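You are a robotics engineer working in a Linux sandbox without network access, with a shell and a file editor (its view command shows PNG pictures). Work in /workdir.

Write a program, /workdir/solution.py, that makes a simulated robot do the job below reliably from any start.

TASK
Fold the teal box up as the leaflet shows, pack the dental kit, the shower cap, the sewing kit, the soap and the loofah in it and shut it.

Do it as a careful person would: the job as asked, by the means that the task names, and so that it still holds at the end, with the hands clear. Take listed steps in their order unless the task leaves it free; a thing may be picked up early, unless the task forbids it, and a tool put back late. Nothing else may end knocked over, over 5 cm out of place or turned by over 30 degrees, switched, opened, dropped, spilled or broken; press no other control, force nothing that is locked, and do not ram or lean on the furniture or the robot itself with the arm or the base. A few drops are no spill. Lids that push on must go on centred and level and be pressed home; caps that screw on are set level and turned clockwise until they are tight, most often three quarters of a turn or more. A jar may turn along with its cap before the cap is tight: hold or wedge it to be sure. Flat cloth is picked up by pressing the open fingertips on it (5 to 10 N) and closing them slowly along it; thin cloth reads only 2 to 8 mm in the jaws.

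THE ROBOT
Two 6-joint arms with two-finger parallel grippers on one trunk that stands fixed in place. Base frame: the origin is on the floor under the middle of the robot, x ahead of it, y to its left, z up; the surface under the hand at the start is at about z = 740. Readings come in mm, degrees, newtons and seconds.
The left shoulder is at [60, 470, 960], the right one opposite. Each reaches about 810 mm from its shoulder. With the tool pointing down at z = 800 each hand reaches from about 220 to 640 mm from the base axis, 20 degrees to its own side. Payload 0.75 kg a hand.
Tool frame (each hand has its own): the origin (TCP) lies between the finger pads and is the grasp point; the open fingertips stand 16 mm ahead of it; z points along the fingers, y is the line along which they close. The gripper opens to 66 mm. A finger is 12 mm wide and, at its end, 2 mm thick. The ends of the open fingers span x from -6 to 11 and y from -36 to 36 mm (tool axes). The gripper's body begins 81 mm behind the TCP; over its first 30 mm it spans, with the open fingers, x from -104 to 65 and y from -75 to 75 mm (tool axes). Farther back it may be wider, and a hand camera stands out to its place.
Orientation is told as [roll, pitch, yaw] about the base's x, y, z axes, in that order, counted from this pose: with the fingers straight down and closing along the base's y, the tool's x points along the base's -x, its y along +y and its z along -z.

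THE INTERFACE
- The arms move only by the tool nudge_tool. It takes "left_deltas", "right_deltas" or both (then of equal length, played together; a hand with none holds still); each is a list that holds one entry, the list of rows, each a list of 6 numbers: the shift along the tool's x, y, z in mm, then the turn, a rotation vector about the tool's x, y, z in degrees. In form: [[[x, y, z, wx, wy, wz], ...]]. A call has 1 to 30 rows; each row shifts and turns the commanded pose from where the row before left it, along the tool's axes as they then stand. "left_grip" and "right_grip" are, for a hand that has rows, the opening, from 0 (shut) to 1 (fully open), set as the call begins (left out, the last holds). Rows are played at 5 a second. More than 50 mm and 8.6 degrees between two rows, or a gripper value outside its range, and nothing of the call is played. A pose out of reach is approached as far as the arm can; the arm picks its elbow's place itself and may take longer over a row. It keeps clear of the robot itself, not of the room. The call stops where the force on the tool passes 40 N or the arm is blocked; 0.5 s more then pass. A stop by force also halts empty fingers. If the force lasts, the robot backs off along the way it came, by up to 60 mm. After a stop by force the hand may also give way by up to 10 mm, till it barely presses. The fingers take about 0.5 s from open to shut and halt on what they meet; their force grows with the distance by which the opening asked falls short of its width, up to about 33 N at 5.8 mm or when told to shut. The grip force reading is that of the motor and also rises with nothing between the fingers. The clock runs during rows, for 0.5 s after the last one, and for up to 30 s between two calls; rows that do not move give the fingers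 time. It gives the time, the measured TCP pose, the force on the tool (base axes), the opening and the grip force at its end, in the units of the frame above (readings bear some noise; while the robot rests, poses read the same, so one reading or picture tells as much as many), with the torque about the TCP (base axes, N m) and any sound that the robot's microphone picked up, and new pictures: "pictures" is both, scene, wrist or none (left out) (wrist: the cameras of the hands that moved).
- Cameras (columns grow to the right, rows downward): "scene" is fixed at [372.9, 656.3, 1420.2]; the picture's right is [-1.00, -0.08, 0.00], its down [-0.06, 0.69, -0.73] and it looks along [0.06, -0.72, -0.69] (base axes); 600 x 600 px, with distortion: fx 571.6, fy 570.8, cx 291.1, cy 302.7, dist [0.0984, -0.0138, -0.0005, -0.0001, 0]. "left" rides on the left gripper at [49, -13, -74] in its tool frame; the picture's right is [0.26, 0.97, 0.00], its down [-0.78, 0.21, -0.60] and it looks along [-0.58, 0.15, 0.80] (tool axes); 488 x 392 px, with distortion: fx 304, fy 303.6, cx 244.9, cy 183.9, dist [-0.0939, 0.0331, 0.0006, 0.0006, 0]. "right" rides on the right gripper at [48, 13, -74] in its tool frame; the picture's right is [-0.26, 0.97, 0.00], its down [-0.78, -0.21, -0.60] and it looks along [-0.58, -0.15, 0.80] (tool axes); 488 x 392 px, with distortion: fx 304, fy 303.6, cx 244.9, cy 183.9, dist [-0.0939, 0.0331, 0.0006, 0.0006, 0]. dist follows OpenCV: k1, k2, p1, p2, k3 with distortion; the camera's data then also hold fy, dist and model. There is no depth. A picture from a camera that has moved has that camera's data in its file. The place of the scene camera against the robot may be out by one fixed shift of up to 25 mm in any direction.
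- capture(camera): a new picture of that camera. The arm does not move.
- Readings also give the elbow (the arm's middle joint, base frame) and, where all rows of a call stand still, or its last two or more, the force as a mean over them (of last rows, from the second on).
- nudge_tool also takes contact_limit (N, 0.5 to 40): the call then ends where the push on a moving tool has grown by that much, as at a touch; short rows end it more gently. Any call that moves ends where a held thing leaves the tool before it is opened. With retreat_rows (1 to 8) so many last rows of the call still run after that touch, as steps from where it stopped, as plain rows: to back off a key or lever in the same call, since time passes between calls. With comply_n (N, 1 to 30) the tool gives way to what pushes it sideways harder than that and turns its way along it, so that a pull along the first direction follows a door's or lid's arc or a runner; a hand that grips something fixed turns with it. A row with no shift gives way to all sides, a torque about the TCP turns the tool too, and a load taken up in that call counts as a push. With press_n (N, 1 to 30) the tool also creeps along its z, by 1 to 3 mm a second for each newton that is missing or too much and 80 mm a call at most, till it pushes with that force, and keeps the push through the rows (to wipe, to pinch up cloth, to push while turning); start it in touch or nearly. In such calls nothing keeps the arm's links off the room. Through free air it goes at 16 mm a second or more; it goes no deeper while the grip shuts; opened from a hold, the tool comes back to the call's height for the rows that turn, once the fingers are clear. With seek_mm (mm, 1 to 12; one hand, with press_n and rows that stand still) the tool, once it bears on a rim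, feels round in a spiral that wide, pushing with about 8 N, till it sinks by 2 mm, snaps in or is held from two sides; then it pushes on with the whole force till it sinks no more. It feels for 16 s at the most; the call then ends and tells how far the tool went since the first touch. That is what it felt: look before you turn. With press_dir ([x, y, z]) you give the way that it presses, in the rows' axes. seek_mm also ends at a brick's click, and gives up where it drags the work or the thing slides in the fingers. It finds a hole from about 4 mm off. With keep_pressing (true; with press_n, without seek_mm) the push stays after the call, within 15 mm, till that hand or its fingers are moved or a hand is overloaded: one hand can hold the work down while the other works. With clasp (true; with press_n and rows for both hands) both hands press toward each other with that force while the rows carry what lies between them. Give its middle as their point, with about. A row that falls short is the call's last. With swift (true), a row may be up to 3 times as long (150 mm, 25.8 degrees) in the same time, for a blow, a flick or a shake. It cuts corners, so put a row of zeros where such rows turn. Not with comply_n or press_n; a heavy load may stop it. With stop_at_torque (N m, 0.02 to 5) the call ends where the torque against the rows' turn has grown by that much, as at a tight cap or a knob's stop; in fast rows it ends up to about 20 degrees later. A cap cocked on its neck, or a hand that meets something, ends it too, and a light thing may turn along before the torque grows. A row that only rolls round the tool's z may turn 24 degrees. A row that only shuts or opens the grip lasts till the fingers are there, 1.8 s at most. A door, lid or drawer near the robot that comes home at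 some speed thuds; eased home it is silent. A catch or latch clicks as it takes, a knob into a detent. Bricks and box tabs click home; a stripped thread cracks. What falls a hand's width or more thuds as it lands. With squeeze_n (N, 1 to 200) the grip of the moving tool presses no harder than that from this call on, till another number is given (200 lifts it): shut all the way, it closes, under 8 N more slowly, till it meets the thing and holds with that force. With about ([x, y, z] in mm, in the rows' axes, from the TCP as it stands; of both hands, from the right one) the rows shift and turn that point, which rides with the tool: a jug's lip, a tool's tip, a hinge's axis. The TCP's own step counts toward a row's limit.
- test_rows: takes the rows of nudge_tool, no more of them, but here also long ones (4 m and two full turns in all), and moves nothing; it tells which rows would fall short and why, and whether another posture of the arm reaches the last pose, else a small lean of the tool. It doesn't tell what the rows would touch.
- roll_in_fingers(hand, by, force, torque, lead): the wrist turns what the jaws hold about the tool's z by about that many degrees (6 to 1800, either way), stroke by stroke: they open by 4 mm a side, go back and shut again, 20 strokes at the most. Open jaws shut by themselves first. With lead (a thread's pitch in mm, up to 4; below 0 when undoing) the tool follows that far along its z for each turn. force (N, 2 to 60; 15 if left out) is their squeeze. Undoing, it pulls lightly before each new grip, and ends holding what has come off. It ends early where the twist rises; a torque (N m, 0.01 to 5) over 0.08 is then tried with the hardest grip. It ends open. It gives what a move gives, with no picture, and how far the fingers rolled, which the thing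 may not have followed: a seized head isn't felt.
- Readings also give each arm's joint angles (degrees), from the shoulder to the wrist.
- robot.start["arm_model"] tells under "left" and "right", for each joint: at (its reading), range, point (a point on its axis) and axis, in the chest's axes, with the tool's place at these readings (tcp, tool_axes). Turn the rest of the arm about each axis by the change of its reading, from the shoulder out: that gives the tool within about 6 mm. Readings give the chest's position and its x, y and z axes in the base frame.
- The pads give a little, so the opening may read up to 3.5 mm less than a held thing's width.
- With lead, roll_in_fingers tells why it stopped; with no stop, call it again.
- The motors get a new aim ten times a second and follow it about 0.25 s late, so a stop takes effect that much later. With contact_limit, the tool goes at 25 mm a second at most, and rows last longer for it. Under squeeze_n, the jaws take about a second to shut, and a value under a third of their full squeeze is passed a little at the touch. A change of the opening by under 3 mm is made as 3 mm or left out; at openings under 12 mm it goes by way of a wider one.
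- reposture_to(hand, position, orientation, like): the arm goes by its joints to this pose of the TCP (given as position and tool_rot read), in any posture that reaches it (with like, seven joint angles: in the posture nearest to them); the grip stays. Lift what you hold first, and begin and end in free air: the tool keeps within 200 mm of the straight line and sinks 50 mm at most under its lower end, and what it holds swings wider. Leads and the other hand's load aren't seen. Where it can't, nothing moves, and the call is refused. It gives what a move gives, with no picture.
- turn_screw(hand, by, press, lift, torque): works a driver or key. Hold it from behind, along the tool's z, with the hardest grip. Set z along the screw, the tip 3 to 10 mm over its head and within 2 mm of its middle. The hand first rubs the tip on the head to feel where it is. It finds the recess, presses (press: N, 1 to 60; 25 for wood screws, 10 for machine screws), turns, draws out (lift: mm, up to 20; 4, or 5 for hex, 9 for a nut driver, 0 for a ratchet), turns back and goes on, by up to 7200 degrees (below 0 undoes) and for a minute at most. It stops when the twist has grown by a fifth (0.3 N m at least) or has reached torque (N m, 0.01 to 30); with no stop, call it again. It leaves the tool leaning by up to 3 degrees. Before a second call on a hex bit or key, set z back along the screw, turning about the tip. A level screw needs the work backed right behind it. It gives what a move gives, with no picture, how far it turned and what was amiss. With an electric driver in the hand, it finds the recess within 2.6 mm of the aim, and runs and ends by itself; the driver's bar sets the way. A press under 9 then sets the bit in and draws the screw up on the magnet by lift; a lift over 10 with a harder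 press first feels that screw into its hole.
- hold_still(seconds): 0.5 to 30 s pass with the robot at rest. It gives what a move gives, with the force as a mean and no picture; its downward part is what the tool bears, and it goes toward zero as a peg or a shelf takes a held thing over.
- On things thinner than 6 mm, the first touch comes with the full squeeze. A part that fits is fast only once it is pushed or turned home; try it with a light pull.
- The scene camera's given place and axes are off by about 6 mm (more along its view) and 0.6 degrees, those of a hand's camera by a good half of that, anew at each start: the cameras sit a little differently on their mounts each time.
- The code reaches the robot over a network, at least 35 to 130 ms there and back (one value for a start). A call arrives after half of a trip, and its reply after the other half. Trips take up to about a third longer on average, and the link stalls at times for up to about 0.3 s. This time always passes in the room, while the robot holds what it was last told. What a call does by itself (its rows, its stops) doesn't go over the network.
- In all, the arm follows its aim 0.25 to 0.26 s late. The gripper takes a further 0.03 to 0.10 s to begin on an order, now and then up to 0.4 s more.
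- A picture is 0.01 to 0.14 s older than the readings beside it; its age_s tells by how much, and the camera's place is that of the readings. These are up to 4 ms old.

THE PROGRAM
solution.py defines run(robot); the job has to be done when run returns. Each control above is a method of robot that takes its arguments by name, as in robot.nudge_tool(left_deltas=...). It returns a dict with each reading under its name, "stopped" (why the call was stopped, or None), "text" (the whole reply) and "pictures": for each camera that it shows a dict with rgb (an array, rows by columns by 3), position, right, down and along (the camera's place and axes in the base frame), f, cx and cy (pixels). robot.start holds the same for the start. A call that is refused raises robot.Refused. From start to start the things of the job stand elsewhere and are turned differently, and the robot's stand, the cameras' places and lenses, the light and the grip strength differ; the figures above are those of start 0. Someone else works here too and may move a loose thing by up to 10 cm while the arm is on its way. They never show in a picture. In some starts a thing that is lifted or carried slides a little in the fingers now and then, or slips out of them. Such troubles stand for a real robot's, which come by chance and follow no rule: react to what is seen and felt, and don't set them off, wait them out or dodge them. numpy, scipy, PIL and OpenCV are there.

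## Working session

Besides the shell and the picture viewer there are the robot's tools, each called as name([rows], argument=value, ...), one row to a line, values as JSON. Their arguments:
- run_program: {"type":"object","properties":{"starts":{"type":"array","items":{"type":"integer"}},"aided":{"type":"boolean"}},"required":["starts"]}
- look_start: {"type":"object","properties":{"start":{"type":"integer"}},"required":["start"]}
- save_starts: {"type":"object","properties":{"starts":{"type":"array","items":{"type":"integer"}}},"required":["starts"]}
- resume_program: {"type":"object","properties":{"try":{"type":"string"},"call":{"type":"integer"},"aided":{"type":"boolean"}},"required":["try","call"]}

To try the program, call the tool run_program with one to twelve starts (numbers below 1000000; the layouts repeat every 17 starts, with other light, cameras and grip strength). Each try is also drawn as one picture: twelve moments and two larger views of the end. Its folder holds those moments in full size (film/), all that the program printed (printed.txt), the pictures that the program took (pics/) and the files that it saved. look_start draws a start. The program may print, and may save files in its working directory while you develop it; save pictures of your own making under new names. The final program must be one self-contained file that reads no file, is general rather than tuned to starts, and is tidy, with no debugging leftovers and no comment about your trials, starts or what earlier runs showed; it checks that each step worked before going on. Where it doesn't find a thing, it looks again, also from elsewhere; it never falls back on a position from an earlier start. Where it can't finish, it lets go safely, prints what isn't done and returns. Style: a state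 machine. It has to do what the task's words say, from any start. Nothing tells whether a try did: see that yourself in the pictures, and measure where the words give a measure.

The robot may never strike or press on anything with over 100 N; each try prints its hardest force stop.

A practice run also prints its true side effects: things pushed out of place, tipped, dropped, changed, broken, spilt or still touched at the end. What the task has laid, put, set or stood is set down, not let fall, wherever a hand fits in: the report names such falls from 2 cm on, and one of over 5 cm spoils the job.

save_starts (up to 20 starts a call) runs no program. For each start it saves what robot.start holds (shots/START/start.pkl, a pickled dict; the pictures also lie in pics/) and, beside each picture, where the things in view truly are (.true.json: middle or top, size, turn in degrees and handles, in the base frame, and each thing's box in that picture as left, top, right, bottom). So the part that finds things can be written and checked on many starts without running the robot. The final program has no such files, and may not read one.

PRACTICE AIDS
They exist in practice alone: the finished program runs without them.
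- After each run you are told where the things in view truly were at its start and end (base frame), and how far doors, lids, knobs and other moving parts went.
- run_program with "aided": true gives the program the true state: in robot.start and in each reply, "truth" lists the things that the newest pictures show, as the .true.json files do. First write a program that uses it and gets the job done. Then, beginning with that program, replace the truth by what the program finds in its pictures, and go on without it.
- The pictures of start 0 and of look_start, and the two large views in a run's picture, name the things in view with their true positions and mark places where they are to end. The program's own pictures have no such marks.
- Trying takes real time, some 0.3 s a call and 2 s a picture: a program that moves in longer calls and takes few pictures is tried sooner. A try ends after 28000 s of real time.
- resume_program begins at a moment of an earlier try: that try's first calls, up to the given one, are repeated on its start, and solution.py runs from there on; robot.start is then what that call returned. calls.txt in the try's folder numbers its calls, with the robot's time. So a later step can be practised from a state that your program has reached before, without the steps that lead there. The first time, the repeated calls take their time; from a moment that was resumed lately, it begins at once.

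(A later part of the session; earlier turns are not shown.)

```bash
cd /workdir && cat src/p6*
```

```text
# ------------------------------------------------------------------ planning

SIDES = ['right', 'left']
EARS = [f'{side}_{end}_ear' for end in ('front', 'back') for side in SIDES]
TRAY = SIDES + EARS + ['front', 'top', 'inner']
LID_PARTS = ['right_wing', 'left_wing', 'flap']
STAGES = [SIDES, EARS, ['front'], ['inner'], ['tabs'], ['back'], LID_PARTS]
WALL_TOP, STANDING = 54.1, 65
ENOUGH, AMPLE = 12, 20
SHUT_HAND = hand_balls(0)[hand_balls(0)[:, 2] < 0]

Stroke = namedtuple('Stroke', 'frame moves flip cost')
Plan = namedtuple('Plan', 'score margin hand stroke hold')


def varied(costs, failures):
    """Costs shaken up after failures, so that another choice is made."""
    return costs + np.random.default_rng(failures).uniform(0, 6 * min(failures, 2), costs.shape)


def poses_of(stroke):
    return stroke.frame @ np.array([M for m in stroke.moves for M in m.poses]) @ rot('z', stroke.flip)


def key_poses(stroke):
    """A few poses of a stroke, so that the hand is always near one of them."""
    poses, chosen = poses_of(stroke), [0]
    balls = placed(HULL, poses)[0]
    far = norm(balls[:, None] - balls).max(-1)
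    while len(chosen) < 14:
        chosen.append(far[chosen].min(0).argmax())
    return poses[sorted(chosen)]


def pressing(spots, tilts):
    """Poses in which the shut fingers stand on these spots, with the spot and the tilt of each."""
    turns = np.r_[grid([0], [0], range(0, 360, 90)), grid(range(0, 360, 45), tilts, range(0, 360, 90))]
    heading, tilt, spin = np.tile(turns, (len(spots), 1)).T
    spots = np.repeat(spots, len(turns), 0)
    return shift(*spots.T) @ shift(z=5 * sind(tilt)) @ rot('z', heading) @ rot('y', tilt) @ rot('z', spin) @ shift(z=TIP) @ DOWN, spots, tilt


def snagging(poses):
    """Whether fingers in these poses lie so flat that their thin ends would catch in the card."""
    return abs(poses[..., 2, 1]) > .6


def slippery(poses):
    """Whether fingers that stand in these poses touch with their smooth flank instead of their pads."""
    return poses[..., 2, 0] < -.4


def poking(poses, normal):
    """Whether fingers that push along the normal in these poses touch with their smooth ends."""
    return poses[..., :3, 2] @ normal > .2


def places_of(rows):
    """The frames of footprints at rows of x, y and yaw."""
    return shift(rows[..., 0], rows[..., 1], TABLE) @ rot('z', rows[..., 2])


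def tipping(state, tilt):
    """The states of the box while it is rocked about its back crease to this tilt."""
    return [BOX.state(state, tilt=t) for t in np.linspace(state[4], tilt, int(np.ceil(abs(tilt - state[4]) / 4)) + 1)]


def wall_grips(state):
    """Poses that pinch a standing wall of the box, in the frame of its base, each with a cost."""
    walls = [(side, 0, state[BOX.index(side)]) for side in SIDES if state[BOX.index(side)] > STANDING]
    if state[BOX.index('top')] > 80:
        walls.append(('front', -3.4, 90))
    level = BOX.state(unplaced(state), tilt=0)
    grips = [(BOX.crease(level, wall) @ rot('y', 90 - angle) @ pad(u, v, 30, roll=roll, point=MID) @ rot('z', flip),
              abs(v) / 25 + abs(roll) / 10 + 5 * (wall == 'front'))
             for wall, u, angle in walls for v, roll, flip in grid((-45, 0, 45), range(-45, 46, 15), (0, 180))]
    lid = BOX.blocks(level, TRAY + ['base'])
    return [(pose, cost) for pose, cost in grips if gap(placed(hand_balls(36), pose @ shift(z=np.array([0, -30, -60]))), lid).min() > 3]


class Step:
    """One fold of the box in this state: the strokes that make it, and where the other hand may hold the box down.

    All is given in the frame of the box's footprint.
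    """

    def __init__(self, name, state):
        self.name = name
        self.before = BOX.state(unplaced(state), tilt=state[BOX.index('back')] * (name in LID_PARTS + ['back']))
        self.strokes, self.spots, self.press, self.tilts = [], None, 0, (20, 35, 50)
        self.swept, self.failures, self.share, self.tolerance = [], [], .8, 6
        kind = ('side' if name in SIDES else 'ear' if name in EARS else 'lid_part' if name in LID_PARTS else name)
        self.after = BOX.state(self.before, **getattr(self, 'design_' + kind)())
        self.states = [self.before, *self.swept, self.after]
        self.keys = np.array([key_poses(stroke) for stroke in self.strokes])
        self.cost = np.array([[s.cost] for s in self.strokes], float)
        self.pair = 99 + 0 * self.cost
        if self.press:
            self.choose_holds()

    def vary(self, failures, slips):
        """Has what has failed tried in another way, and a hand that has slipped off the front wall stand farther in."""
        self.cost = varied(self.cost, failures)
        if self.name == 'shut':
            self.holds = shift(y=min(slips, 3)) @ self.holds

    def angle(self, part):
        return self.before[BOX.index(part)]

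    def achieved(self, state, lenient):
        """Whether the box in this state shows the fold."""
        def angle(*parts):
            return sum(state[BOX.index(part)] for part in parts)

        if self.name in ('inner', 'tabs'):
            return angle('front') > 78 and angle('top', 'inner') > 160
        if self.name == 'shut':
            return angle('back', 'lid') > 174 and angle('flap') > 80
        least = {'front': 12, 'back': 24, 'flap': 40}.get(self.name, 85.5 if self.name in SIDES and not lenient else 80)
        return angle(self.name) > least and (self.name != 'front' or angle('top', 'inner') > 48)

    def add(self, frame, moves, cost=0):
        self.strokes += [Stroke(frame, moves, flip, cost) for flip in (0, 180)]

    def sweep(self, part, passed, failed):
        self.swept += [BOX.state(self.before, **{part: a}) for a in passed]
        self.failures += [BOX.state(self.before, **{part: a}) for a in failed]

    def design_side(self):
        crease = BOX.crease(self.before, self.name)
        for v, s, lean in itertools.product((-58, 0, 58), (1, -1), (7, 22)):
            self.add(crease @ shift(y=v - 6 * s), bend(51.5, 42, self.angle(self.name), 166, 15, s, lean), abs(v) / 30 + lean / 5)
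        self.spots, self.press = grid(range(-60, 61, 30), (-110, -60, -30, 0, 30, 60, 110), [3]), 22
        self.sweep(self.name, (45, 125, 165), range(0, 80, 12))
        return {self.name: 88, self.name + '_front_ear': -36, self.name + '_back_ear': -36}

    def design_ear(self):
        x, y = BOX.hinges[BOX.names.index(self.name)][:2, 3]
        turn = np.sign(x * y)
        for tilt in (0, 12):
            self.add(shift(x, y) @ rot('z', 0 if x > 0 else 180), twist_ear(self.angle(self.name), turn, tilt), tilt / 6)
        self.spots, self.press = grid((-75, -35, 0, 35, 75), (-178, -155, -115, -55, -20, 20, 55, 115, 160, 200), [3]), 15
        self.sweep(self.name, (30, 160), range(-40, 60, 15))
        return {self.name: 90}

    def design_front(self):
        for v, s in itertools.product((-12, 0, 12), (1, -1)):
            moves = raise_front(self.angle('front'), self.angle('top') + self.angle('inner'), s)
            self.add(BOX.crease(self.before, 'front') @ shift(y=v - 6 * s), moves, abs(v) / 8)
        self.spots, self.press = grid(range(-60, 61, 20), (0, 20, 40, 55), [3]), 20
        self.swept = [BOX.state(self.before, front=60, top=45, inner=20)]
        self.failures = [BOX.state(self.before, front=f, top=t, inner=t) for f in (0, 25) for t in (0, 12, 25, 40) if f + t < 65]
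        return dict(front=29, top=45, inner=20)

    def design_inner(self):
        for v, roll in itertools.product((-10, 0, 10), (-12, 0, 12)):
            self.add(BOX.crease(self.before, 'front') @ shift(y=v), roll_over(self.angle('front'), roll), abs(v) / 6 + abs(roll) / 4)
        self.spots, self.press = grid(range(-60, 61, 20), (15, 35, 55), [3]), 16
        self.swept = [BOX.state(self.before, front=88, top=45, inner=20)]
        self.failures = [BOX.state(self.before, front=f, top=t, inner=t) for f in (20, 45, 65, 80) for t in (33, 52, 70)]
        return dict(dict.fromkeys(TRAY, 90), top=82, inner=97)

    def design_tabs(self):
        for v, roll in itertools.product((-20, 0, 20), (-20, 0, 20)):
            self.add(BOX.crease(self.before, 'front') @ shift(y=v), press_home(v, roll), abs(v) / 10 + abs(roll) / 4)
        self.failures = [BOX.state(self.before, front=f, top=50, inner=55) for f in (45, 60, 80)]
        return dict.fromkeys(TRAY, 90)

    def design_back(self):
        def tipped(*angles):
            return [BOX.state(self.before, back=a, tilt=a) for a in angles]

        crease = BOX.crease(tipped(0)[0], 'back')
        for v, lean, roll in itertools.product((-35, 0, 35), (15, 40), (-25, 0, 25)):
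            self.add(crease @ shift(y=v), tip_up(max(0, self.angle('back')), lean, roll), abs(v) / 20 + abs(roll) / 8 + lean / 20)
        self.spots, self.press, self.tilts = grid((-18, 0, 18), (108, 116), [3]), 20, (35, 50)
        self.swept, self.failures = tipped(25, 70, 92), tipped(0, 12, 24, 48) + [BOX.state(self.before, back=45, tilt=0)]
        return dict(back=36, tilt=36)

    def design_lid_part(self):
        self.before[BOX.index('lid')] = 0
        top, offsets = (105, (-45, 0, 45)) if self.name == 'flap' else (172, (-20, 0, 20))
        for v, s, lean in itertools.product(offsets, (1, -1), (7, 22)):
            self.add(BOX.crease(self.before, self.name) @ shift(y=v), bend(43.3, 32, self.angle(self.name), top, 9, s, lean), abs(v) / 30 + lean / 5)
        self.spots, self.press = grid(range(-60, 61, 30), (195, 220, 250, 275) + (110, 160) * (self.name != 'flap'), [3]), 20
        self.sweep(self.name, (45, 90, top), range(0, int(at_rest(top)) - 10, 12))
        return {self.name: at_rest(top)}

    def design_shut(self):
        for v, roll in itertools.product((-45, -15, 15, 45), (-24, -12, 0, 12, 24)):
            moves = shut_lid(self.angle('back'), self.angle('lid'), self.angle('flap'), roll)
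            self.add(BOX.crease(self.before, 'back') @ shift(y=v), moves, abs(v) / 30 + abs(roll) / 5)
        self.spots, self.press, self.tilts = grid(range(-45, 46, 15), [-78.5], [WALL_TOP]), 18, (50, 62)
        self.share, self.tolerance = .45, 1.3
        self.swept = [BOX.state(self.before, back=90, lid=a, flap=f) for a, f in ((0, 58), (30, 58), (56, 58), (66, 90), (80, 90))]
        self.failures = [BOX.state(self.before, back=b, lid=a, flap=90 if a + b > 160 else 58) for b in (47, 70, 88) for a in range(0, 85, 10)]
        self.failures += [BOX.state(self.before, back=b, lid=0, flap=58) for b in (12, 22, 32)]
        if self.angle('back') + self.angle('lid') > 160:
            self.before[BOX.index('flap')] = 90
        return dict(back=90, lid=90, flap=90, right_wing=92, left_wing=92)

    def within_reach(self, places):
        """A quick test of places for the box: whether the wrists could be near enough to the shoulders."""
        def near(hand, poses):
            wrists = poses[..., :3, 3] - HAND * poses[..., :3, 2]
            shoulders = np.einsum('nji,nj->ni', places[:, :3, :3], SHOULDER[hand] - places[:, :3, 3])
            return np.any([(norm(shoulders[:, None] - w) < 592).all(1) for w in wrists], 0)

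        return np.any([near(hand, self.keys) & (near(other, self.holds[::3, None]) if self.press else True) for hand, other in OTHER.items()], 0)

    def choose_holds(self):
        """Keeps the poses of the holding hand that are clear of the card and of the working hand."""
        holds, spots, tilt = pressing(self.spots, self.tilts)
        card = [block for s in self.states[:-1] for block in BOX.blocks(s)]
        clear = gap(placed(SHUT_HAND, holds), card + [(shift(z=-500), TABLE_TOP[1])]) >= 3
        clear &= ~snagging(holds)
        holds, spots, tilt = holds[clear], spots[clear], tilt[clear]
        hull, radii = placed(HULL, holds)
        pair = np.array([np.min([apart(placed(HULL, M), (hull, radii)) for M in keys], 0) for keys in self.keys])
        offside = np.array([abs(apply(inv(s.frame), spots)[:, 1]) for s in self.strokes]) * (self.name not in EARS)
        pair[offside > (62 if self.name == 'shut' else 90)] = -99
        used = pair.max(0) >= ENOUGH
        self.holds, self.spots, self.pair = holds[used], spots[used], pair[:, used]
        self.cost = self.cost + (tilt / 7 + offside / 8 + 10 * slippery(holds))[:, used]


class Chart:
    """The places to which the box in this state can slide, as rows of x, y and yaw, with the ways there."""

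    def __init__(self, room, state):
        self.room, self.state, self.walled = room, state, max(state[BOX.index(side)] for side in SIDES) > STANDING
        here = state[[0, 1, 3]]
        cells = grid(range(-30, 31), range(-45, 46), range(-30, 31) if self.walled else [0])
        rows = here + cells * [16, 16, 6]
        reached = np.min([norm(rows[:, :2] - at[:2]) for at in SHOULDER.values()], 0) < 760
        cells = cells[reached & (rows[:, 0] > min(230, here[0] - 1)) & (abs(rows[:, 1] - 60) < max(330, abs(here[1] - 60) + 1)) | ~cells.any(1)]
        cells = cells[np.argsort(norm(cells), kind='stable')]
        clear = room.fits(state, places_of(here + cells * [16, 16, 6]))
        free = clear >= min(6, clear[0] - 2)
        self.rows = here + cells[free] * [16, 16, 6]
        i, j = cKDTree(cells[free]).query_pairs(1.8, output_type='ndarray').T
        lengths = norm((self.rows[i] - self.rows[j]) * [1, 1, 2]) * (1 + 6 / np.clip(clear[free][j], 2, 30))
        graph = csr_matrix((lengths, (i, j)), shape=(len(self.rows),) * 2)
        self.far, self.before = csgraph.dijkstra(graph, False, 0, return_predecessors=True)

    def way(self, k):
        """The states of the box along a smooth way to a place."""
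        way = [k]
        while way[-1]:
            way.append(self.before[way[-1]])
        way = self.rows[way[::-1]]
        for _ in range(30 * (len(way) > 2)):
            smooth = (way[:-2] + way[1:-1] + way[2:]) / 3
            ok = self.room.fits(self.state, places_of(smooth)) >= np.minimum(self.room.fits(self.state, places_of(way[1:-1])), 16)
            way[1:-1][ok] = smooth[ok]
        return [BOX.state(self.state, x=x, y=y, yaw=yaw) for x, y, yaw in way]


class Room:
    """The table with what stands on it; tells where the box may lie and how the hands can work on it."""

    def __init__(self, desk, leaflet, offsets):
        self.desk, self.board, self.offsets, self.missteps = stand(desk), [], offsets, 0
        behind = walls(self.desk, {0: DESK[0] - 10, 90: DESK[1] - 10, -90: DESK[1] - 10})
        self.fixtures = leaflet_blocks(stand(leaflet), 10) + [wall for wall in behind if gap((np.array([*SHOULDER.values()]), 600), [wall]) < 0]

    def inside(self, points):
        """How far points lie within the table's edges."""
        return (DESK - abs(apply(inv(self.desk), points)[..., :2])).min(-1)

    def fits(self, state, places):
        """The room (mm) around the box in this state when its footprint is at these places."""
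        if len(places) > 2000:
            return np.concatenate([self.fits(state, part) for part in np.array_split(places, len(places) // 1000)])
        frames = BOX.frames(unplaced(state))
        rim, corners = BOX.rim_points(frames)[::7], BOX.corners(frames)
        raised = np.r_[rim[rim[:, 2] > 12], corners[corners[:, 2] > 12]]
        room = gap((apply(places, rim), 0), self.fixtures + self.board + [COLUMN])
        if len(raised):
            room = np.minimum(room, gap((apply(places, raised), 0), [DECK]))
        middle = (0, 200 if state[4] > 20 else 0, 0)
        return np.minimum(room, self.inside(apply(places, [middle])[..., 0, :]) - 50)

    def free(self, hand, poses, opening=OPEN, board=True, sunk=0):
        """The room left to a hand at work, which keeps off the board too unless it works there."""
        room = reach(hand, poses, self.offsets[hand], sunk)
        near = room > 0
        balls = arm_balls(hand, poses[near], hand_balls(opening))
        room[near] = np.minimum(room[near], gap(balls, self.fixtures + self.board * board) + 4)
        return room

    def plan(self, step, place, least=ENOUGH, thorough=True):
        """The best way to do a step with the box at this place, if there is one."""
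        keys, plans = place @ step.keys, []
        tips = apply(keys, [OUTER, INNER])
        footed = np.where(tips[..., 2] < TABLE + 6, self.inside(tips) - 15, 99).min((1, 2))
        for hand, other in OTHER.items():
            margin = np.minimum(np.minimum(self.free(hand, keys).min(1) * unbroken(hand, keys), footed)[:, None], step.pair)
            if step.press:
                margin[:, (margin.max(0) < least) | (self.inside(apply(place, step.spots)) < 25)] = -99
                used = margin.max(0) >= least
                margin[:, used] = np.minimum(margin[:, used], self.free(other, place @ step.holds[used], 0, sunk=12))
            score = np.where(margin < least, -np.inf, np.minimum(margin, 28) - step.cost)
            for k in np.argsort(-score, axis=None)[:30 if thorough else 1]:
                i, j = np.unravel_index(k, score.shape)
                if score[i, j] == -np.inf:
                    break
                hold, m = step.holds[j] if step.press else None, min(margin[i, j], 28)
                if step.press and thorough:
                    m = min(m, apart(arm_balls(hand, keys[i]), arm_balls(other, place @ hold)).min())
                if m >= least:
                    plans.append(Plan(m - step.cost[i, j], m, hand, step.strokes[i], hold))
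        return max(plans, key=lambda p: p.score, default=None)

    def roomy(self, states, chart):
        """The numbers of the places on a chart where these states of the box fit, shuffled, each with a value."""
        places = places_of(chart.rows)
        clear = np.where(np.isfinite(chart.far), 30., 0)
        for s in states:
            ok = clear >= ENOUGH
            clear[ok] = np.minimum(clear[ok], self.fits(s, places[ok]))
        fitting = np.random.default_rng(0).permutation(np.flatnonzero(clear >= ENOUGH))
        return fitting, (clear / 3 - chart.far / 35)[fitting]

    def workplaces(self, step, chart):
        """Values and numbers of places on a chart where a step can be done."""
        places, rated = places_of(chart.rows), []
        fitting, values = self.roomy(step.states[::-1], chart)
        near = step.within_reach(places[fitting])
        for k, value in zip(fitting[near][:2000], values[near]):
            plan = len(rated) < 120 and self.plan(step, places[k], AMPLE - 4, False)
            if plan:
                rated.append((value + 2 * plan.score, k))
        return [(value, k) for value, k in sorted(rated, reverse=True)[:60] if self.plan(step, places[k], AMPLE - 4)]

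    def ranked(self, rated, steps, chart):
        """The numbers of rated places, the best first: those where as many of these steps as may be can follow."""
        def worth(value, k):
            plans = (self.suits(step, places_of(chart.rows[k]), AMPLE - 4, False) for step in steps)
            return value + sum(6 + plan.score / 3 for plan in itertools.takewhile(bool, plans))

        return [k for _, k in sorted(rated, key=lambda pair: -worth(*pair))]

    def suits(self, step, place, least=ENOUGH, thorough=True):
        """Like plan, where the box also has room for the step."""
        if min(self.fits(s, place[None])[0] for s in step.states) >= least - 8:
            return self.plan(step, place, least, thorough)

    def best_hand(self, paths, costs, opening, board=True, hands=HANDS):
        """The hand and the number of the path that it can follow best, if there is any."""
        margins = np.array([self.free(hand, paths, opening, board).min(1) * unbroken(hand, paths) for hand in hands])
        score = np.where(margins >= ENOUGH, np.minimum(margins, 28) - costs, -np.inf)
        h, k = np.unravel_index(score.argmax(), score.shape)
        return (hands[h], k) if score[h, k] > -np.inf else None

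    def legs(self, states):
        """Hands with their paths that pinch a wall and take the box through these states, and the states along each."""
        if not wall_grips(states[0]):
            return None
        grips, costs = map(np.array, zip(*wall_grips(states[0])))
        paths = np.array([BOX.frames(s)[0] for s in states]) @ grips[:, None]
        legs, first = [], 0
        while first < len(states) - 1:
            margins = np.array([self.free(hand, paths[:, first:], 36) for hand in HANDS])
            jumps = np.array([abs(np.diff(ik(hand, paths[:, first:]), axis=1)).max(-1) > 60 for hand in HANDS])
            margins = np.minimum.accumulate(np.where(np.insert(jumps, 0, False, -1), 0, margins), -1)
            steady = [s[4] in (states[0][4], states[-1][4]) for s in states[first:]]
            ends = np.flatnonzero((margins >= ENOUGH + 2).any((0, 1)) & steady)
            if not ends.any() or len(legs) == 4:
                return None
            h, k = np.unravel_index(np.argmax(np.minimum(margins[..., ends[-1]], 28) - costs - 99 * (margins[..., ends[-1]] < ENOUGH)), margins.shape[:2])
            legs.append((HANDS[h], paths[k, first:first + ends[-1] + 1], states[first:first + ends[-1] + 1]))
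            first += ends[-1]
        return legs

    def slide(self, spots, way, blocks, drawback, hands=HANDS):
        """The path for a hand that sets its shut fingers on one of the spots, clear of the blocks, and follows a way of motions."""
        poses, spots, tilt = pressing(spots, (15, 30, 42, 52))
        if max(reach(hand, way[[0, -1]] @ poses[:, None], self.offsets[hand]).min(1).max() for hand in hands) < ENOUGH:
            return None
        clear = np.min([gap(placed(hand_balls(0), shift(z=z) @ poses), blocks) for z in (0, 15, 30)], 0)
        cost = varied(tilt / 6 + norm(spots - spots.mean(0)) / 25 - np.minimum(clear, 18) + drawback(poses), self.missteps)
        usable = (clear > 3) & (gap(placed(SHUT_HAND, poses), [TABLE_TOP]) > 2) & (cost < 50)
        paths = way @ poses[usable, None]
        best = usable.any() and self.best_hand(paths[:, ::max(1, len(way) // 4)], cost[usable], 0, False, hands)
        return {best[0]: paths[best[1]]} if best else None

    def shove(self, shape, state, heading, distance, blocks, turn=0, slack=0, height=0):
        """The path for a hand that pushes a cuboid by its side: in line with its middle, or so far aside that it turns as wanted."""
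        way, aside = apply(rot('z', heading), [(1, 0, 0), (0, -1, 0)])
        normals = apply(rot('z', state[3]), [(1, 0, 0), (0, 1, 0), (-1, 0, 0), (0, -1, 0)])
        k = np.argmax(normals @ way / np.tile(shape.size[:2], 2))
        slant = normals[k] @ way
        if slant < cosd(29):
            return None
        gain, slipping = np.degrees(np.expm1(distance / 170) / 100), 8 if slack or slant > cosd(12) else 99
        extra = 5 * (self.missteps % 3)
        for off in [np.clip(turn / gain, -35, 35), 0] + [off for off in (-22, 22, -45, 45) if abs(off * gain - turn) < slack]:
            spot = state[:3] + [0, 0, height] + off * aside - way * (shape.size[k % 2] / 2 + 16 + extra + off * aside @ normals[k]) / slant
            push = self.slide(spot[None], shift(*np.outer(way, np.linspace(0, distance + (11 + extra) / slant, 9))), blocks + shape.blocks(state),
                              lambda poses: slipping * poking(poses, normals[k]))
            if push:
                return push

    def clasp(self, shape, state, goal, blocks):
        """Paths for both hands that take a cuboid between them, by opposite sides, to another state."""
        way = places_of(np.linspace(state, goal, 9)[:, [0, 1, 3]]) @ inv(stand(state))
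        for off, side in itertools.product(np.roll((0, -35, 35, -65, 65, -95, 95), -2 * self.missteps), range(4)):
            frame, (depth, width) = stand(state) @ rot('z', 90 * side), np.roll(shape.size[:2], side) / 2
            paths = {}
            for hand, s in zip(HANDS, (1, -1)):
                if abs(off) < width - 20 and frame[1, 0] > 0 and (paths or s > 0):
                    paths.update(self.slide(apply(frame, [(s * (depth + 18), off, 0)]), way, blocks + shape.blocks(state),
                                            lambda poses: 99 * poking(poses, -s * frame[:3, 0]), [hand]) or {})
            if len(paths) == 2 and apart(*(arm_balls(hand, path) for hand, path in paths.items())).min() > AMPLE + 25:
                return paths
```

```bash
cd /workdir && sed -n 1,420p src/p8*
```

```text
# ------------------------------------------------------------------ the job

CARD_SQUEEZE, ITEM_SQUEEZE = 200, 10
GRIPPED = {'pinched': 8, 'gripped': 14}
SWERVES = np.array(sorted(range(-80, 81, 5), key=abs))
CLASP = 8
TRIES = 8
SLIPPED = 'the box has slipped from under the fingers'
OWN_SPACE = 620
MIDDLE = (380, 50)


class Job:
    """A state machine: each state does one thing, checks it and returns the next state."""

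    def __init__(self, robot):
        self.hands, self.sight = Hands(robot), Sight()
        self.room = self.box = self.board = self.board_home = self.board_waits = None
        self.items, self.done, self.excused, self.tries = {}, set(), set(), Counter()
        self.step = self.plan = None
        self.doubted, self.piling = BOX.state(), False
        self.state = self.survey

    def run(self):
        while self.state:
            try:
                self.state = self.state()
            except Exception as trouble:
                self.state = self.recover(trouble)

    def attempt(self, what, most=TRIES):
        self.tries[what] += 1
        if self.tries[what] > most:
            raise Hopeless(what + ' keeps failing')

    # -------------------------------------------------------------- knowing what is where

    def item_blocks(self, but=None):
        return [block for name, item in self.items.items() if name != but for block in item.shape.blocks(item.state)]

    def blocks(self, but=None):
        """All that a travelling hand has to keep clear of."""
        return self.room.fixtures + BOARD.blocks(self.board) + BOX.blocks(self.box) + self.item_blocks(but)

    def refresh_room(self):
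        loose = [block for item in self.items.values() if item.state[2] < TABLE + 1 for block in item.shape.blocks(item.state)]
        self.room.board = [(stand(self.board) @ shift(z=15), np.array([90., 120, 15]))] + loose

    def floor_at(self, point, name):
        """The height of what an item at this point lies on."""
        packed = [item for other, item in self.items.items() if other != name and other in self.done and item.state[2] < TABLE + 4]
        under = [state[2] + shape.thick for shape, state in [(BOARD, self.board), (BOX, self.box)] + packed if shape.bears(state, point)]
        return max(under, default=TABLE)

    def tour(self, target, blocks, been, distances=(330, 420), peering=False):
        """Pictures of a point from hand poses unlike those in been; peering ones look past the box, or steeply into it."""
        goals = {}
        for h in HANDS[::-1]:
            poses = self.hands.outlooks(h, target, distances)
            poses = poses[self.hands.room(h, poses, blocks, goals.get(OTHER[h])) > 35]
            if len(poses):
                q = ik(h, poses) * [1, 1, 1, 1, 1, .5]
                novelty = np.min([norm(q - p) for p in been[h]], 0) if been.setdefault(h, []) else 0
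                score, cameras = novelty - 2 * self.hands.effort(h, poses), poses @ self.hands.mount[h]
                if peering:
                    score -= 150 * BOX.covers(BOX.frames(self.box), target + [0, 0, 15], cameras[:, :3, 3] - target)
                    score -= BOX.bears(self.box, target) * np.degrees(np.arccos(-cameras[:, 2, 2]))
                k = np.argmax(score)
                goals[h] = poses[k]
                been[h].append(q[k])
            else:
                goals[h] = self.hands.rest(h, blocks)
        self.hands.travel(goals, blocks, dict.fromkeys(goals, OPEN))
        return self.hands.capture(*goals)

    def bends(self, state):
        latched = state[BOX.index('front')] == 90 and (self.hands.clicks or 'tabs' in self.done)
        return bends(state, TRAY * bool(latched) + ['back'] * bool('back' in self.done and state[4]))

    def check_box(self, views):
        """Whether these views agree that the box lies where it was seen last; one place is doubted only once."""
        state = self.sight.follow(BOX, views, self.box, 130, 30)[0]
        here, there = self.sight.agreement(BOX, views, [self.box, state])
        if offset(state, self.box) < 20 or there < here + max(.15 * abs(here), 15) or offset(self.doubted, self.box) < 10:
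            return True
        self.doubted = self.box
        return False

    def watch_box(self, views, rivals=()):
        """Follows the box into these views, and tells whether it was seen; rivals are other shapes that it may have taken."""
        def likeliest(*places):
            states = [np.r_[place[:4], form[4:]] for form in (self.box, *rivals) for place in places]
            return states[np.argmax(self.sight.agreement(BOX, views, states) + 15 * (np.arange(len(states)) < len(places)))]

        state = likeliest(self.box)
        for _ in range(1 + bool(rivals)):
            state = likeliest(self.sight.follow(BOX, views, state, 130, 30, self.bends(state))[0], state)
        state, _, points = self.sight.fit(BOX, views, state, BOX.modes(x=3, y=3, yaw=1) + self.bends(state), (12, 8, 5, 3, 3))
        if points > 65:
            self.place_box(state)
        return points > 65

    def place_box(self, state):
        """Notes a new state of the box; what is packed goes along."""
        for name, (shape, place) in self.items.items():
            if BOX.bears(self.box, place[:3]) and not BOARD.bears(self.board, place[:3]):
                self.items[name] = Item(shape, carried(place, self.box, state))
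        self.box = state

    def imagine(self, box, board):
        """The job as it would be with the box and the board in these states."""
        then = copy.copy(self)
        then.board = board
        then.items = {name: Item(shape, carried(state, self.board, board) if BOARD.bears(self.board, state[:3]) else state)
                      for name, (shape, state) in self.items.items()}
        then.place_box(box)
        return then

    def look_at_box(self, point=(0, 0, 0), rivals=()):
        """Looks at a point in the frame of the box with all cameras and, if the box is not there, over the whole table."""
        lids = [BOX.blocks(np.r_[self.box[:4], form[4:]], set(BOX.names) - {'lid', 'flap'}) for form in rivals if form[BOX.index('lid')] > 5]
        blocks, been = sum(lids, self.blocks()), {}
        views = self.tour(apply(stand(self.box), point), blocks, been) + self.hands.capture('scene')
        while not self.watch_box(views, rivals):
            self.attempt('finding the box')
            views = views[-3:] + self.tour(np.r_[MIDDLE, TABLE], blocks, been) + self.hands.capture('scene')
            found = [self.sight.find(BOX, views, np.r_[MIDDLE, TABLE, yaw, form[4:]], 350, 30, 18)[0]
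                     for form in rockings(self.box) for yaw in range(0, 360, 60)]
            self.place_box(found[np.argmax(self.sight.agreement(BOX, views, found))])

    def watch_item(self, name, views, radius):
        """Follows an item into these views; tells whether it was seen."""
        shape, state = self.items[name]
        yaw, period = state[3], 90 if np.ptp(shape.size[:2]) < 5 else 180
        self.sight.screen = BOX.frames(self.box)
        for radius in (radius, 10):
            state, _, points = self.sight.follow(shape, views, state, radius, 90)
            state[2:4] = self.floor_at(state[:3], name), yaw + (state[3] - yaw + period / 2) % period - period / 2
        if points >= 14:
            self.items[name] = Item(shape, state)
        return points >= 14

    def look_at_board(self, expected):
        """Follows the board, which has gone where most of the items on it have gone."""
        views = self.tour(np.r_[expected, TABLE], self.blocks(), {}, peering=True) + self.hands.capture('scene')
        before, borne = self.board, {name: item for name, item in self.items.items() if BOARD.bears(self.board, item.state[:3])}
        seen = [name for name in borne if self.watch_item(name, views, 160)]
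        guesses = [carried(before, borne[name].state, self.items[name].state) for name in seen]
        if len(guesses) < 3:
            guesses.append(self.sight.follow(BOARD, views, np.r_[expected, self.board[2:]], 80, 20)[0])
        guess = np.median(guesses, 0) if len(guesses) > 2 else guesses[np.argmax(self.sight.agreement(BOARD, views, guesses))]
        self.board = self.sight.fit(BOARD, views, guess, BOARD.modes(x=5, y=5, yaw=3), (12, 8, 5, 3))[0]
        self.items.update({name: Item(shape, carried(state, before, self.board)) for name, (shape, state) in borne.items() if name not in seen})
        for name in self.unpacked():
            self.watch_item(name, views, 10)
        self.refresh_room()

    # -------------------------------------------------------------- states

    def survey(self):
        """Finds leaflet, blank, board and items, and calibrates arms and cameras on the blank's outline."""
        self.attempt('the survey', 3)
        hands, sight = self.hands, self.sight
        views = hands.capture(*HANDS, 'scene') if self.tries['the survey'] > 1 else hands.views
        leaflet = sight.find_leaflet(views, np.array([650, 50, TABLE, -90]), 560, 90)[0]
        box = sight.find(BOX, views, BOX.state(x=MIDDLE[0], y=MIDDLE[1]), 330, 180, 22)[0]
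        unknown = walls(np.eye(4), dict.fromkeys(range(-90, 91, 30), OWN_SPACE))
        blocks = leaflet_blocks(stand(leaflet), 40) + [(shift(z=TABLE), np.array([2000, 2000, 50]))] + unknown
        been = {}
        for y in (0, -200, 50, -330, -100):
            views = views + self.tour(apply(stand(box), (0, y, 0)), blocks, been, (260, 340, 420))
        views = [v for v in views if v.camera != 'scene'] + hands.capture('scene')
        box = sight.find(BOX, views, box, 130, 30, 14)[0]
        box, _, points = sight.fit(BOX, views, box, BOX.modes(x=30, y=30, yaw=5), (40, 30, 20, 14, 10, 7, 5, 3, 3), True)
        if points < 300:
            raise Failed('the blank is not clearly seen')
        for h, arm in hands.arm.items():
            arm.offsets = sight.errors[h][6:]
            arm.aim, arm.last = arm.pose(), arm.q
        leaflet = sight.find_leaflet(views, leaflet, 45, 10)[0]
        kit = sight.find(ITEMS['dental kit'], views, BOARD.state(x=450, y=-50, z=TABLE + BOARD.thick), 500, 90, 14)[0]
        views += self.tour(kit[:3], blocks, been)
        self.box, self.board, self.items = box, BOARD.state(kit, z=TABLE), {name: Item(shape, kit) for name, shape in ITEMS.items()}
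        for radius in (260, 10):
            unseen = [name for name in ITEMS if not self.watch_item(name, views, radius)]
            if unseen:
                raise Failed('not found: ' + ', '.join(unseen))
            x, y = np.mean([item.state[:2] for item in self.items.values()], 0)
            self.board = sight.follow(BOARD, views, BOARD.state(self.board, x=x, y=y), 60, 90)[0]
        self.board_home = self.board.copy()
        things = [shape.rim_points(shape.frames(state)) for shape, state in ((BOX, self.box), (BOARD, self.board))]
        desk = sight.find_desk(views, np.r_[(leaflet + box[:4])[:3] / 2, leaflet[3] + 90], things)
        self.room = Room(desk, leaflet, {h: arm.offsets for h, arm in hands.arm.items()})
        self.refresh_room()
        return self.choose

    def choose(self):
        """Decides what comes next."""
        stages = [[name for name in stage if name not in self.done] for stage in STAGES]
        self.queue = [stage for stage in stages if stage] + [['shut']]
        if len(self.queue) > 1:
            return self.prepare
        if self.box[4]:
            return self.set_out
        if self.board_due():
            return self.put_board_back
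        if self.unpacked():
            return self.pack
        return self.finish if 'shut' in self.done else self.prepare

    def unpacked(self):
        return [name for name in ITEMS if name not in self.done]

    def stowed(self, name):
        """Whether an item lies well in the box; after some tries, less will do."""
        return in_box(self.items[name], self.box, 12 if name in self.excused or self.tries['packing the ' + name] > 4 else 1)

    def board_due(self):
        """Whether the board has been moved for something that is done now."""
        return self.board_waits is not None and self.board_waits <= self.done

    def prepare(self):
        """Looks for a fold of the present stage that can be made where the box lies."""
        for name in self.queue[0]:
            self.step = Step(name, self.box)
            self.step.vary(self.tries['getting to ' + name] // 2, self.tries[SLIPPED])
            self.plan = abs(self.step.before[4] - self.box[4]) < 15 and self.room.suits(self.step, stand(self.box))
            if self.plan:
                return self.inspect if name == 'shut' and 'inspection' not in self.done else self.fold
        return self.move_box

    def move_box(self):
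        """Takes the box to a place where the next folds can be made."""
        self.attempt('moving the box for ' + self.queue[0][0], 7)
        steps, state = [], self.box
        for name in sum(self.queue, [])[:4]:
            steps.append(Step(name, state))
            state = steps[-1].after
        tilt = steps[0].before[4]
        later = list(itertools.takewhile(lambda step: bool(step.before[4]) == bool(tilt), steps[1:]))
        chart = Chart(self.room, BOX.state(self.box, tilt=max(tilt, self.box[4])))
        if self.bring_box(chart, self.room.ranked(self.room.workplaces(steps[0], chart), later, chart), tilt):
            return self.choose
        return self.make_room

    def set_out(self):
        """Lays the box down where items can be brought to it and, if it may be, where it can be shut."""
        def serving(goals):
            useless = []
            for k in goals:
                x, y, yaw = row = chart.rows[k]
                if len(useless) < 25 and not any(norm((row - other) * [1, 1, 2]) < 50 for other in useless):
                    if self.imagine(BOX.state(self.box, x=x, y=y, yaw=yaw, tilt=0), board).next_item():
                        yield k
                    else:
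                        useless.append(row)

        self.attempt('moving the box for packing', 9)
        chart, shut = Chart(self.room, self.box), Step('shut', self.box)
        board = self.board_home if self.board_due() else self.board
        level = self.room.roomy(tipping(self.box, 0)[:0:-3], chart)[0]
        if self.board_waits is not None:
            self.room.board += BOARD.blocks(self.board_home)
        fitting, values = self.room.roomy([shut.before], chart)
        fitting, values = (a[np.isin(fitting, level)][:4000] for a in (fitting, values))
        for name, weight in zip(self.unpacked(), (120, 40, 40, 40, 40)):
            values = values + weight * self.imagine(self.box, board).ease(name, places_of(chart.rows[fitting]))
        rated = sorted(zip(values, fitting), reverse=True)
        goals = self.room.ranked(rated[:250], [shut], chart) + [k for _, k in rated[250:]]
        self.refresh_room()
        if self.bring_box(chart, serving(goals), 0) or self.box[4] and self.bring_box(chart, goals[:15] + list(level), 0):
            return self.choose
        if self.box[4]:
            raise Hopeless('no place for packing')
        self.piling = True
        return self.choose if self.next_item() else self.dislodge

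    def bring_box(self, chart, goals, tilt):
        """Takes the box to the first of the goals that it can be brought to; tells whether there was one."""
        for way in map(chart.way, itertools.islice(goals, 40)):
            if chart.walled:
                legs = self.room.legs(tipping(self.box, way[0][4])[:-1] + way + tipping(way[-1], tilt)[1:])
            else:
                spots = apply(stand(self.box), grid(range(-60, 61, 30), range(-60, 61, 30), [3]))
                drag = self.room.slide(spots, shift(*(np.array(way) - way[0]).T[:3]), self.room.board, lambda P: 99 * (slippery(P) | snagging(P)))
                legs = drag and len(way) > 1 and [(*leg, way) for leg in drag.items()]
            for hand, path, states in legs or []:
                self.pinch_along(hand, path, states) if chart.walled else self.slide_along({hand: path}, 14, 5)
                self.place_box(states[-1])
                self.look_at_box((0, 130 * bool(self.box[4]), 0), rockings(self.box))
            if legs:
                return True
        return False

    def make_room(self):
        """Pushes the board away from the box till the folds are made."""
        x, y = self.board[:2] - self.box[:2]
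        self.board_waits = set(sum(self.queue[:-1] or self.queue, [])) | (self.board_waits or set())
        if not self.shift_board(np.arange(max(120 - norm((self.board - self.board_home)[:2]), 40), 30, -20), atand(y, x) + SWERVES):
            raise Hopeless('no place for the fold ' + self.queue[0][0])
        return self.choose

    def fetch_board(self):
        """Pushes the board so that an item on it comes within reach."""
        name = self.unpacked()[0]
        self.board_waits = {name}
        if self.shift_board((70, 95, 120, 45), range(0, 360, 15), (0, -25, 25), lambda then: then.within_reach(name) > AMPLE - 4):
            return self.review
        if not self.stand_off():
            raise Hopeless('the ' + name + ' is out of reach')
        return self.fetch_board

    def put_board_back(self):
        """Pushes the board home: straight, with the box out of the way, by way of another place, or once the box is shut."""
        self.attempt('putting the board back')
        self.look_at_board(self.board[:2])
        if self.push_board(self.board_home, 15) < 35:
            self.board_waits = None
        elif not self.stand_off() and not self.shift_board((40, 70, 100), range(0, 360, 15), (self.board_home[3] - self.board[3], 0)):
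            self.board_waits = {'shut'}
        return self.review

    def stand_off(self):
        """Takes the box farther from the board's home; tells whether that could be done."""
        chart, rim = Chart(self.room, self.box), BOX.rim_points(BOX.frames(unplaced(self.box)))[::13]
        far = np.minimum(norm((apply(places_of(chart.rows), rim) - self.board_home[:3])[..., :2]).min(1), 260)
        goals = [k for k in self.room.roomy([self.box], chart)[0] if far[k] > far[0] + 30][:400]
        return self.bring_box(chart, sorted(goals, key=lambda k: chart.far[k] / 30 - far[k]), 0)

    def shift_board(self, distances, headings, turns=(0,), helps=bool):
        """Pushes the board to the first place that helps and from which it can be pushed home; tells whether there was one."""
        def moved(turn, distance, heading):
            return self.imagine(self.box, self.board + [distance * cosd(heading), distance * sind(heading), 0, turn, 0])

        @functools.cache
        def useful(way):
            then = moved(*way)
            return self.room.inside(then.board[:3]) > 70 and self.push_toward(then.board, BOX.blocks(self.box), 20, 0) and helps(then)

        self.attempt('moving the board', 12)
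        self.look_at_board(self.board[:2])
        for doubt, way in itertools.product((1, .6, .3), itertools.product(turns, distances, headings)):
            if (useful(way) and all(moved(*way + doubt * off).push_toward(self.board_home, [], 0, 15) for off in grid((-10, 10), [15], [0]))
                    and all(moved(*way + doubt * off).push_toward(self.board_home, [], 0, 30, True) for off in grid([0], [0], (-15, 15)))):
                goal, awkward = moved(*way).board, [name for name in self.unpacked() if self.within_reach(name) < ENOUGH]
                self.push_board(goal, 35)
                if not (helps(self) and self.push_toward(self.board_home, [], 0, 15)):
                    self.push_board(goal, 12)
                self.board_waits |= {name for name in awkward if self.within_reach(name) > ENOUGH + 3}
                return True
        return False

    def push_toward(self, goal, blocks, clearance, widest, rough=False):
        """The push that takes the board nearest to a state and keeps it clear of the blocks; a rough one may turn it or end early."""
        x, y = goal[:2] - self.board[:2]
        ways, obstacles = grid(SWERVES[abs(SWERVES) <= widest], (1, .75, .5) if rough else [1]), self.item_blocks() + blocks
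        for swerve, share in sorted(ways, key=lambda way: np.hypot(sind(way[0]), (1 - way[1]) * cosd(way[0]))):
            heading, distance = atand(y, x) + swerve, np.hypot(x, y) * cosd(swerve) * share
            end = np.r_[self.board[:2] + distance * cosd(heading - np.array([0, 90])), goal[2:]]
            if gap((BOARD.rim_points(BOARD.frames(end)), 0), self.room.fixtures + blocks) > clearance:
                push = (not swerve and self.room.clasp(BOARD, self.board, end, obstacles)
                        or distance > 12 and self.room.shove(BOARD, self.board, heading, distance, obstacles, goal[3] - self.board[3], 16 * rough))
                if push:
                    return push

    def push_board(self, goal, tolerance):
        """Pushes the board as near to a state as it can be brought, with one hand only half a long way at a time; tells how far off it still is."""
        def amiss():
            return max(norm(goal[:2] - self.board[:2]), 1.5 * abs(goal[3] - self.board[3]))

        for _ in range(5):
            box = BOX.blocks(self.box)
            push = amiss() > tolerance and (self.push_toward(goal, box, -1, 25) or self.push_toward(goal, box, -1, 45, True))
            if not push:
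                break
            loose = norm(goal[:2] - self.board[:2]) * (len(push) == 1)
            self.slide_along({hand: path[:5] if loose > 85 else path for hand, path in push.items()}, 3, 3, 6 if loose > 45 else 15)
            self.look_at_board(goal[:2])
        return amiss()

    def fold(self):
        """Makes the planned fold, with the other hand holding the box down."""
        step, plan, hands = self.step, self.plan, self.hands
        self.attempt('getting to ' + step.name, 3 * TRIES)
        worker, holder = plan.hand, OTHER[plan.hand]
        goals = {worker: stand(self.box) @ poses_of(plan.stroke)[0]}
        if step.press:
            goals[holder] = stand(self.box) @ shift(z=30) @ plan.hold
        self.approach(goals, {worker: plan.stroke.moves[0].grip, holder: 0}, stand(self.box) @ poses_of(plan.stroke))
        if not self.check_box(hands.capture(*goals, 'scene')):
            return self.review
        self.attempt('the fold ' + step.name)
        self.done.discard('inspection')
        if step.press:
            self.hold_down(holder, stand(self.box) @ plan.hold, step.press, step.tolerance)
        close = self.sight.fit(BOX, hands.capture(worker), self.box, BOX.modes(x=2, y=2, yaw=.6) + self.bends(self.box), (10, 6, 4, 3))[0]
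        place, after = stand(close if offset(close, self.box) < 5 else self.box), step.after
        try:
            reached = self.perform(worker, plan.stroke, place, step.press)
            if reached:
                after = BOX.state(after, **{step.name: at_rest(reached)})
        except Failed as trouble:
            print(step.name + ':', trouble)
            self.withdraw(worker, max(BOX.corners(BOX.frames(s))[:, 2].max() for s in step.states))
            after = step.before
        if step.press:
            self.let_go(holder)
        self.box = np.r_[self.box[:4], after[4:]]
        self.look_at_box(plan.stroke.frame[:3, 3], [step.after, step.before] + step.failures)
        if step.achieved(self.box, self.tries['the fold ' + step.name] > 2) and (step.name != 'tabs' or hands.clicks or self.tries['the fold tabs'] > 2):
            self.done.add(step.name)
            if step.name == 'tabs':
                self.box = BOX.state(self.box, **dict.fromkeys(TRAY, 90))
        elif step.name == 'tabs':
            self.done.discard('inner')
        return self.choose

    def pack(self):
        """Takes an item to the box, or to a place from which that can be done."""
        name = self.next_item()
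```

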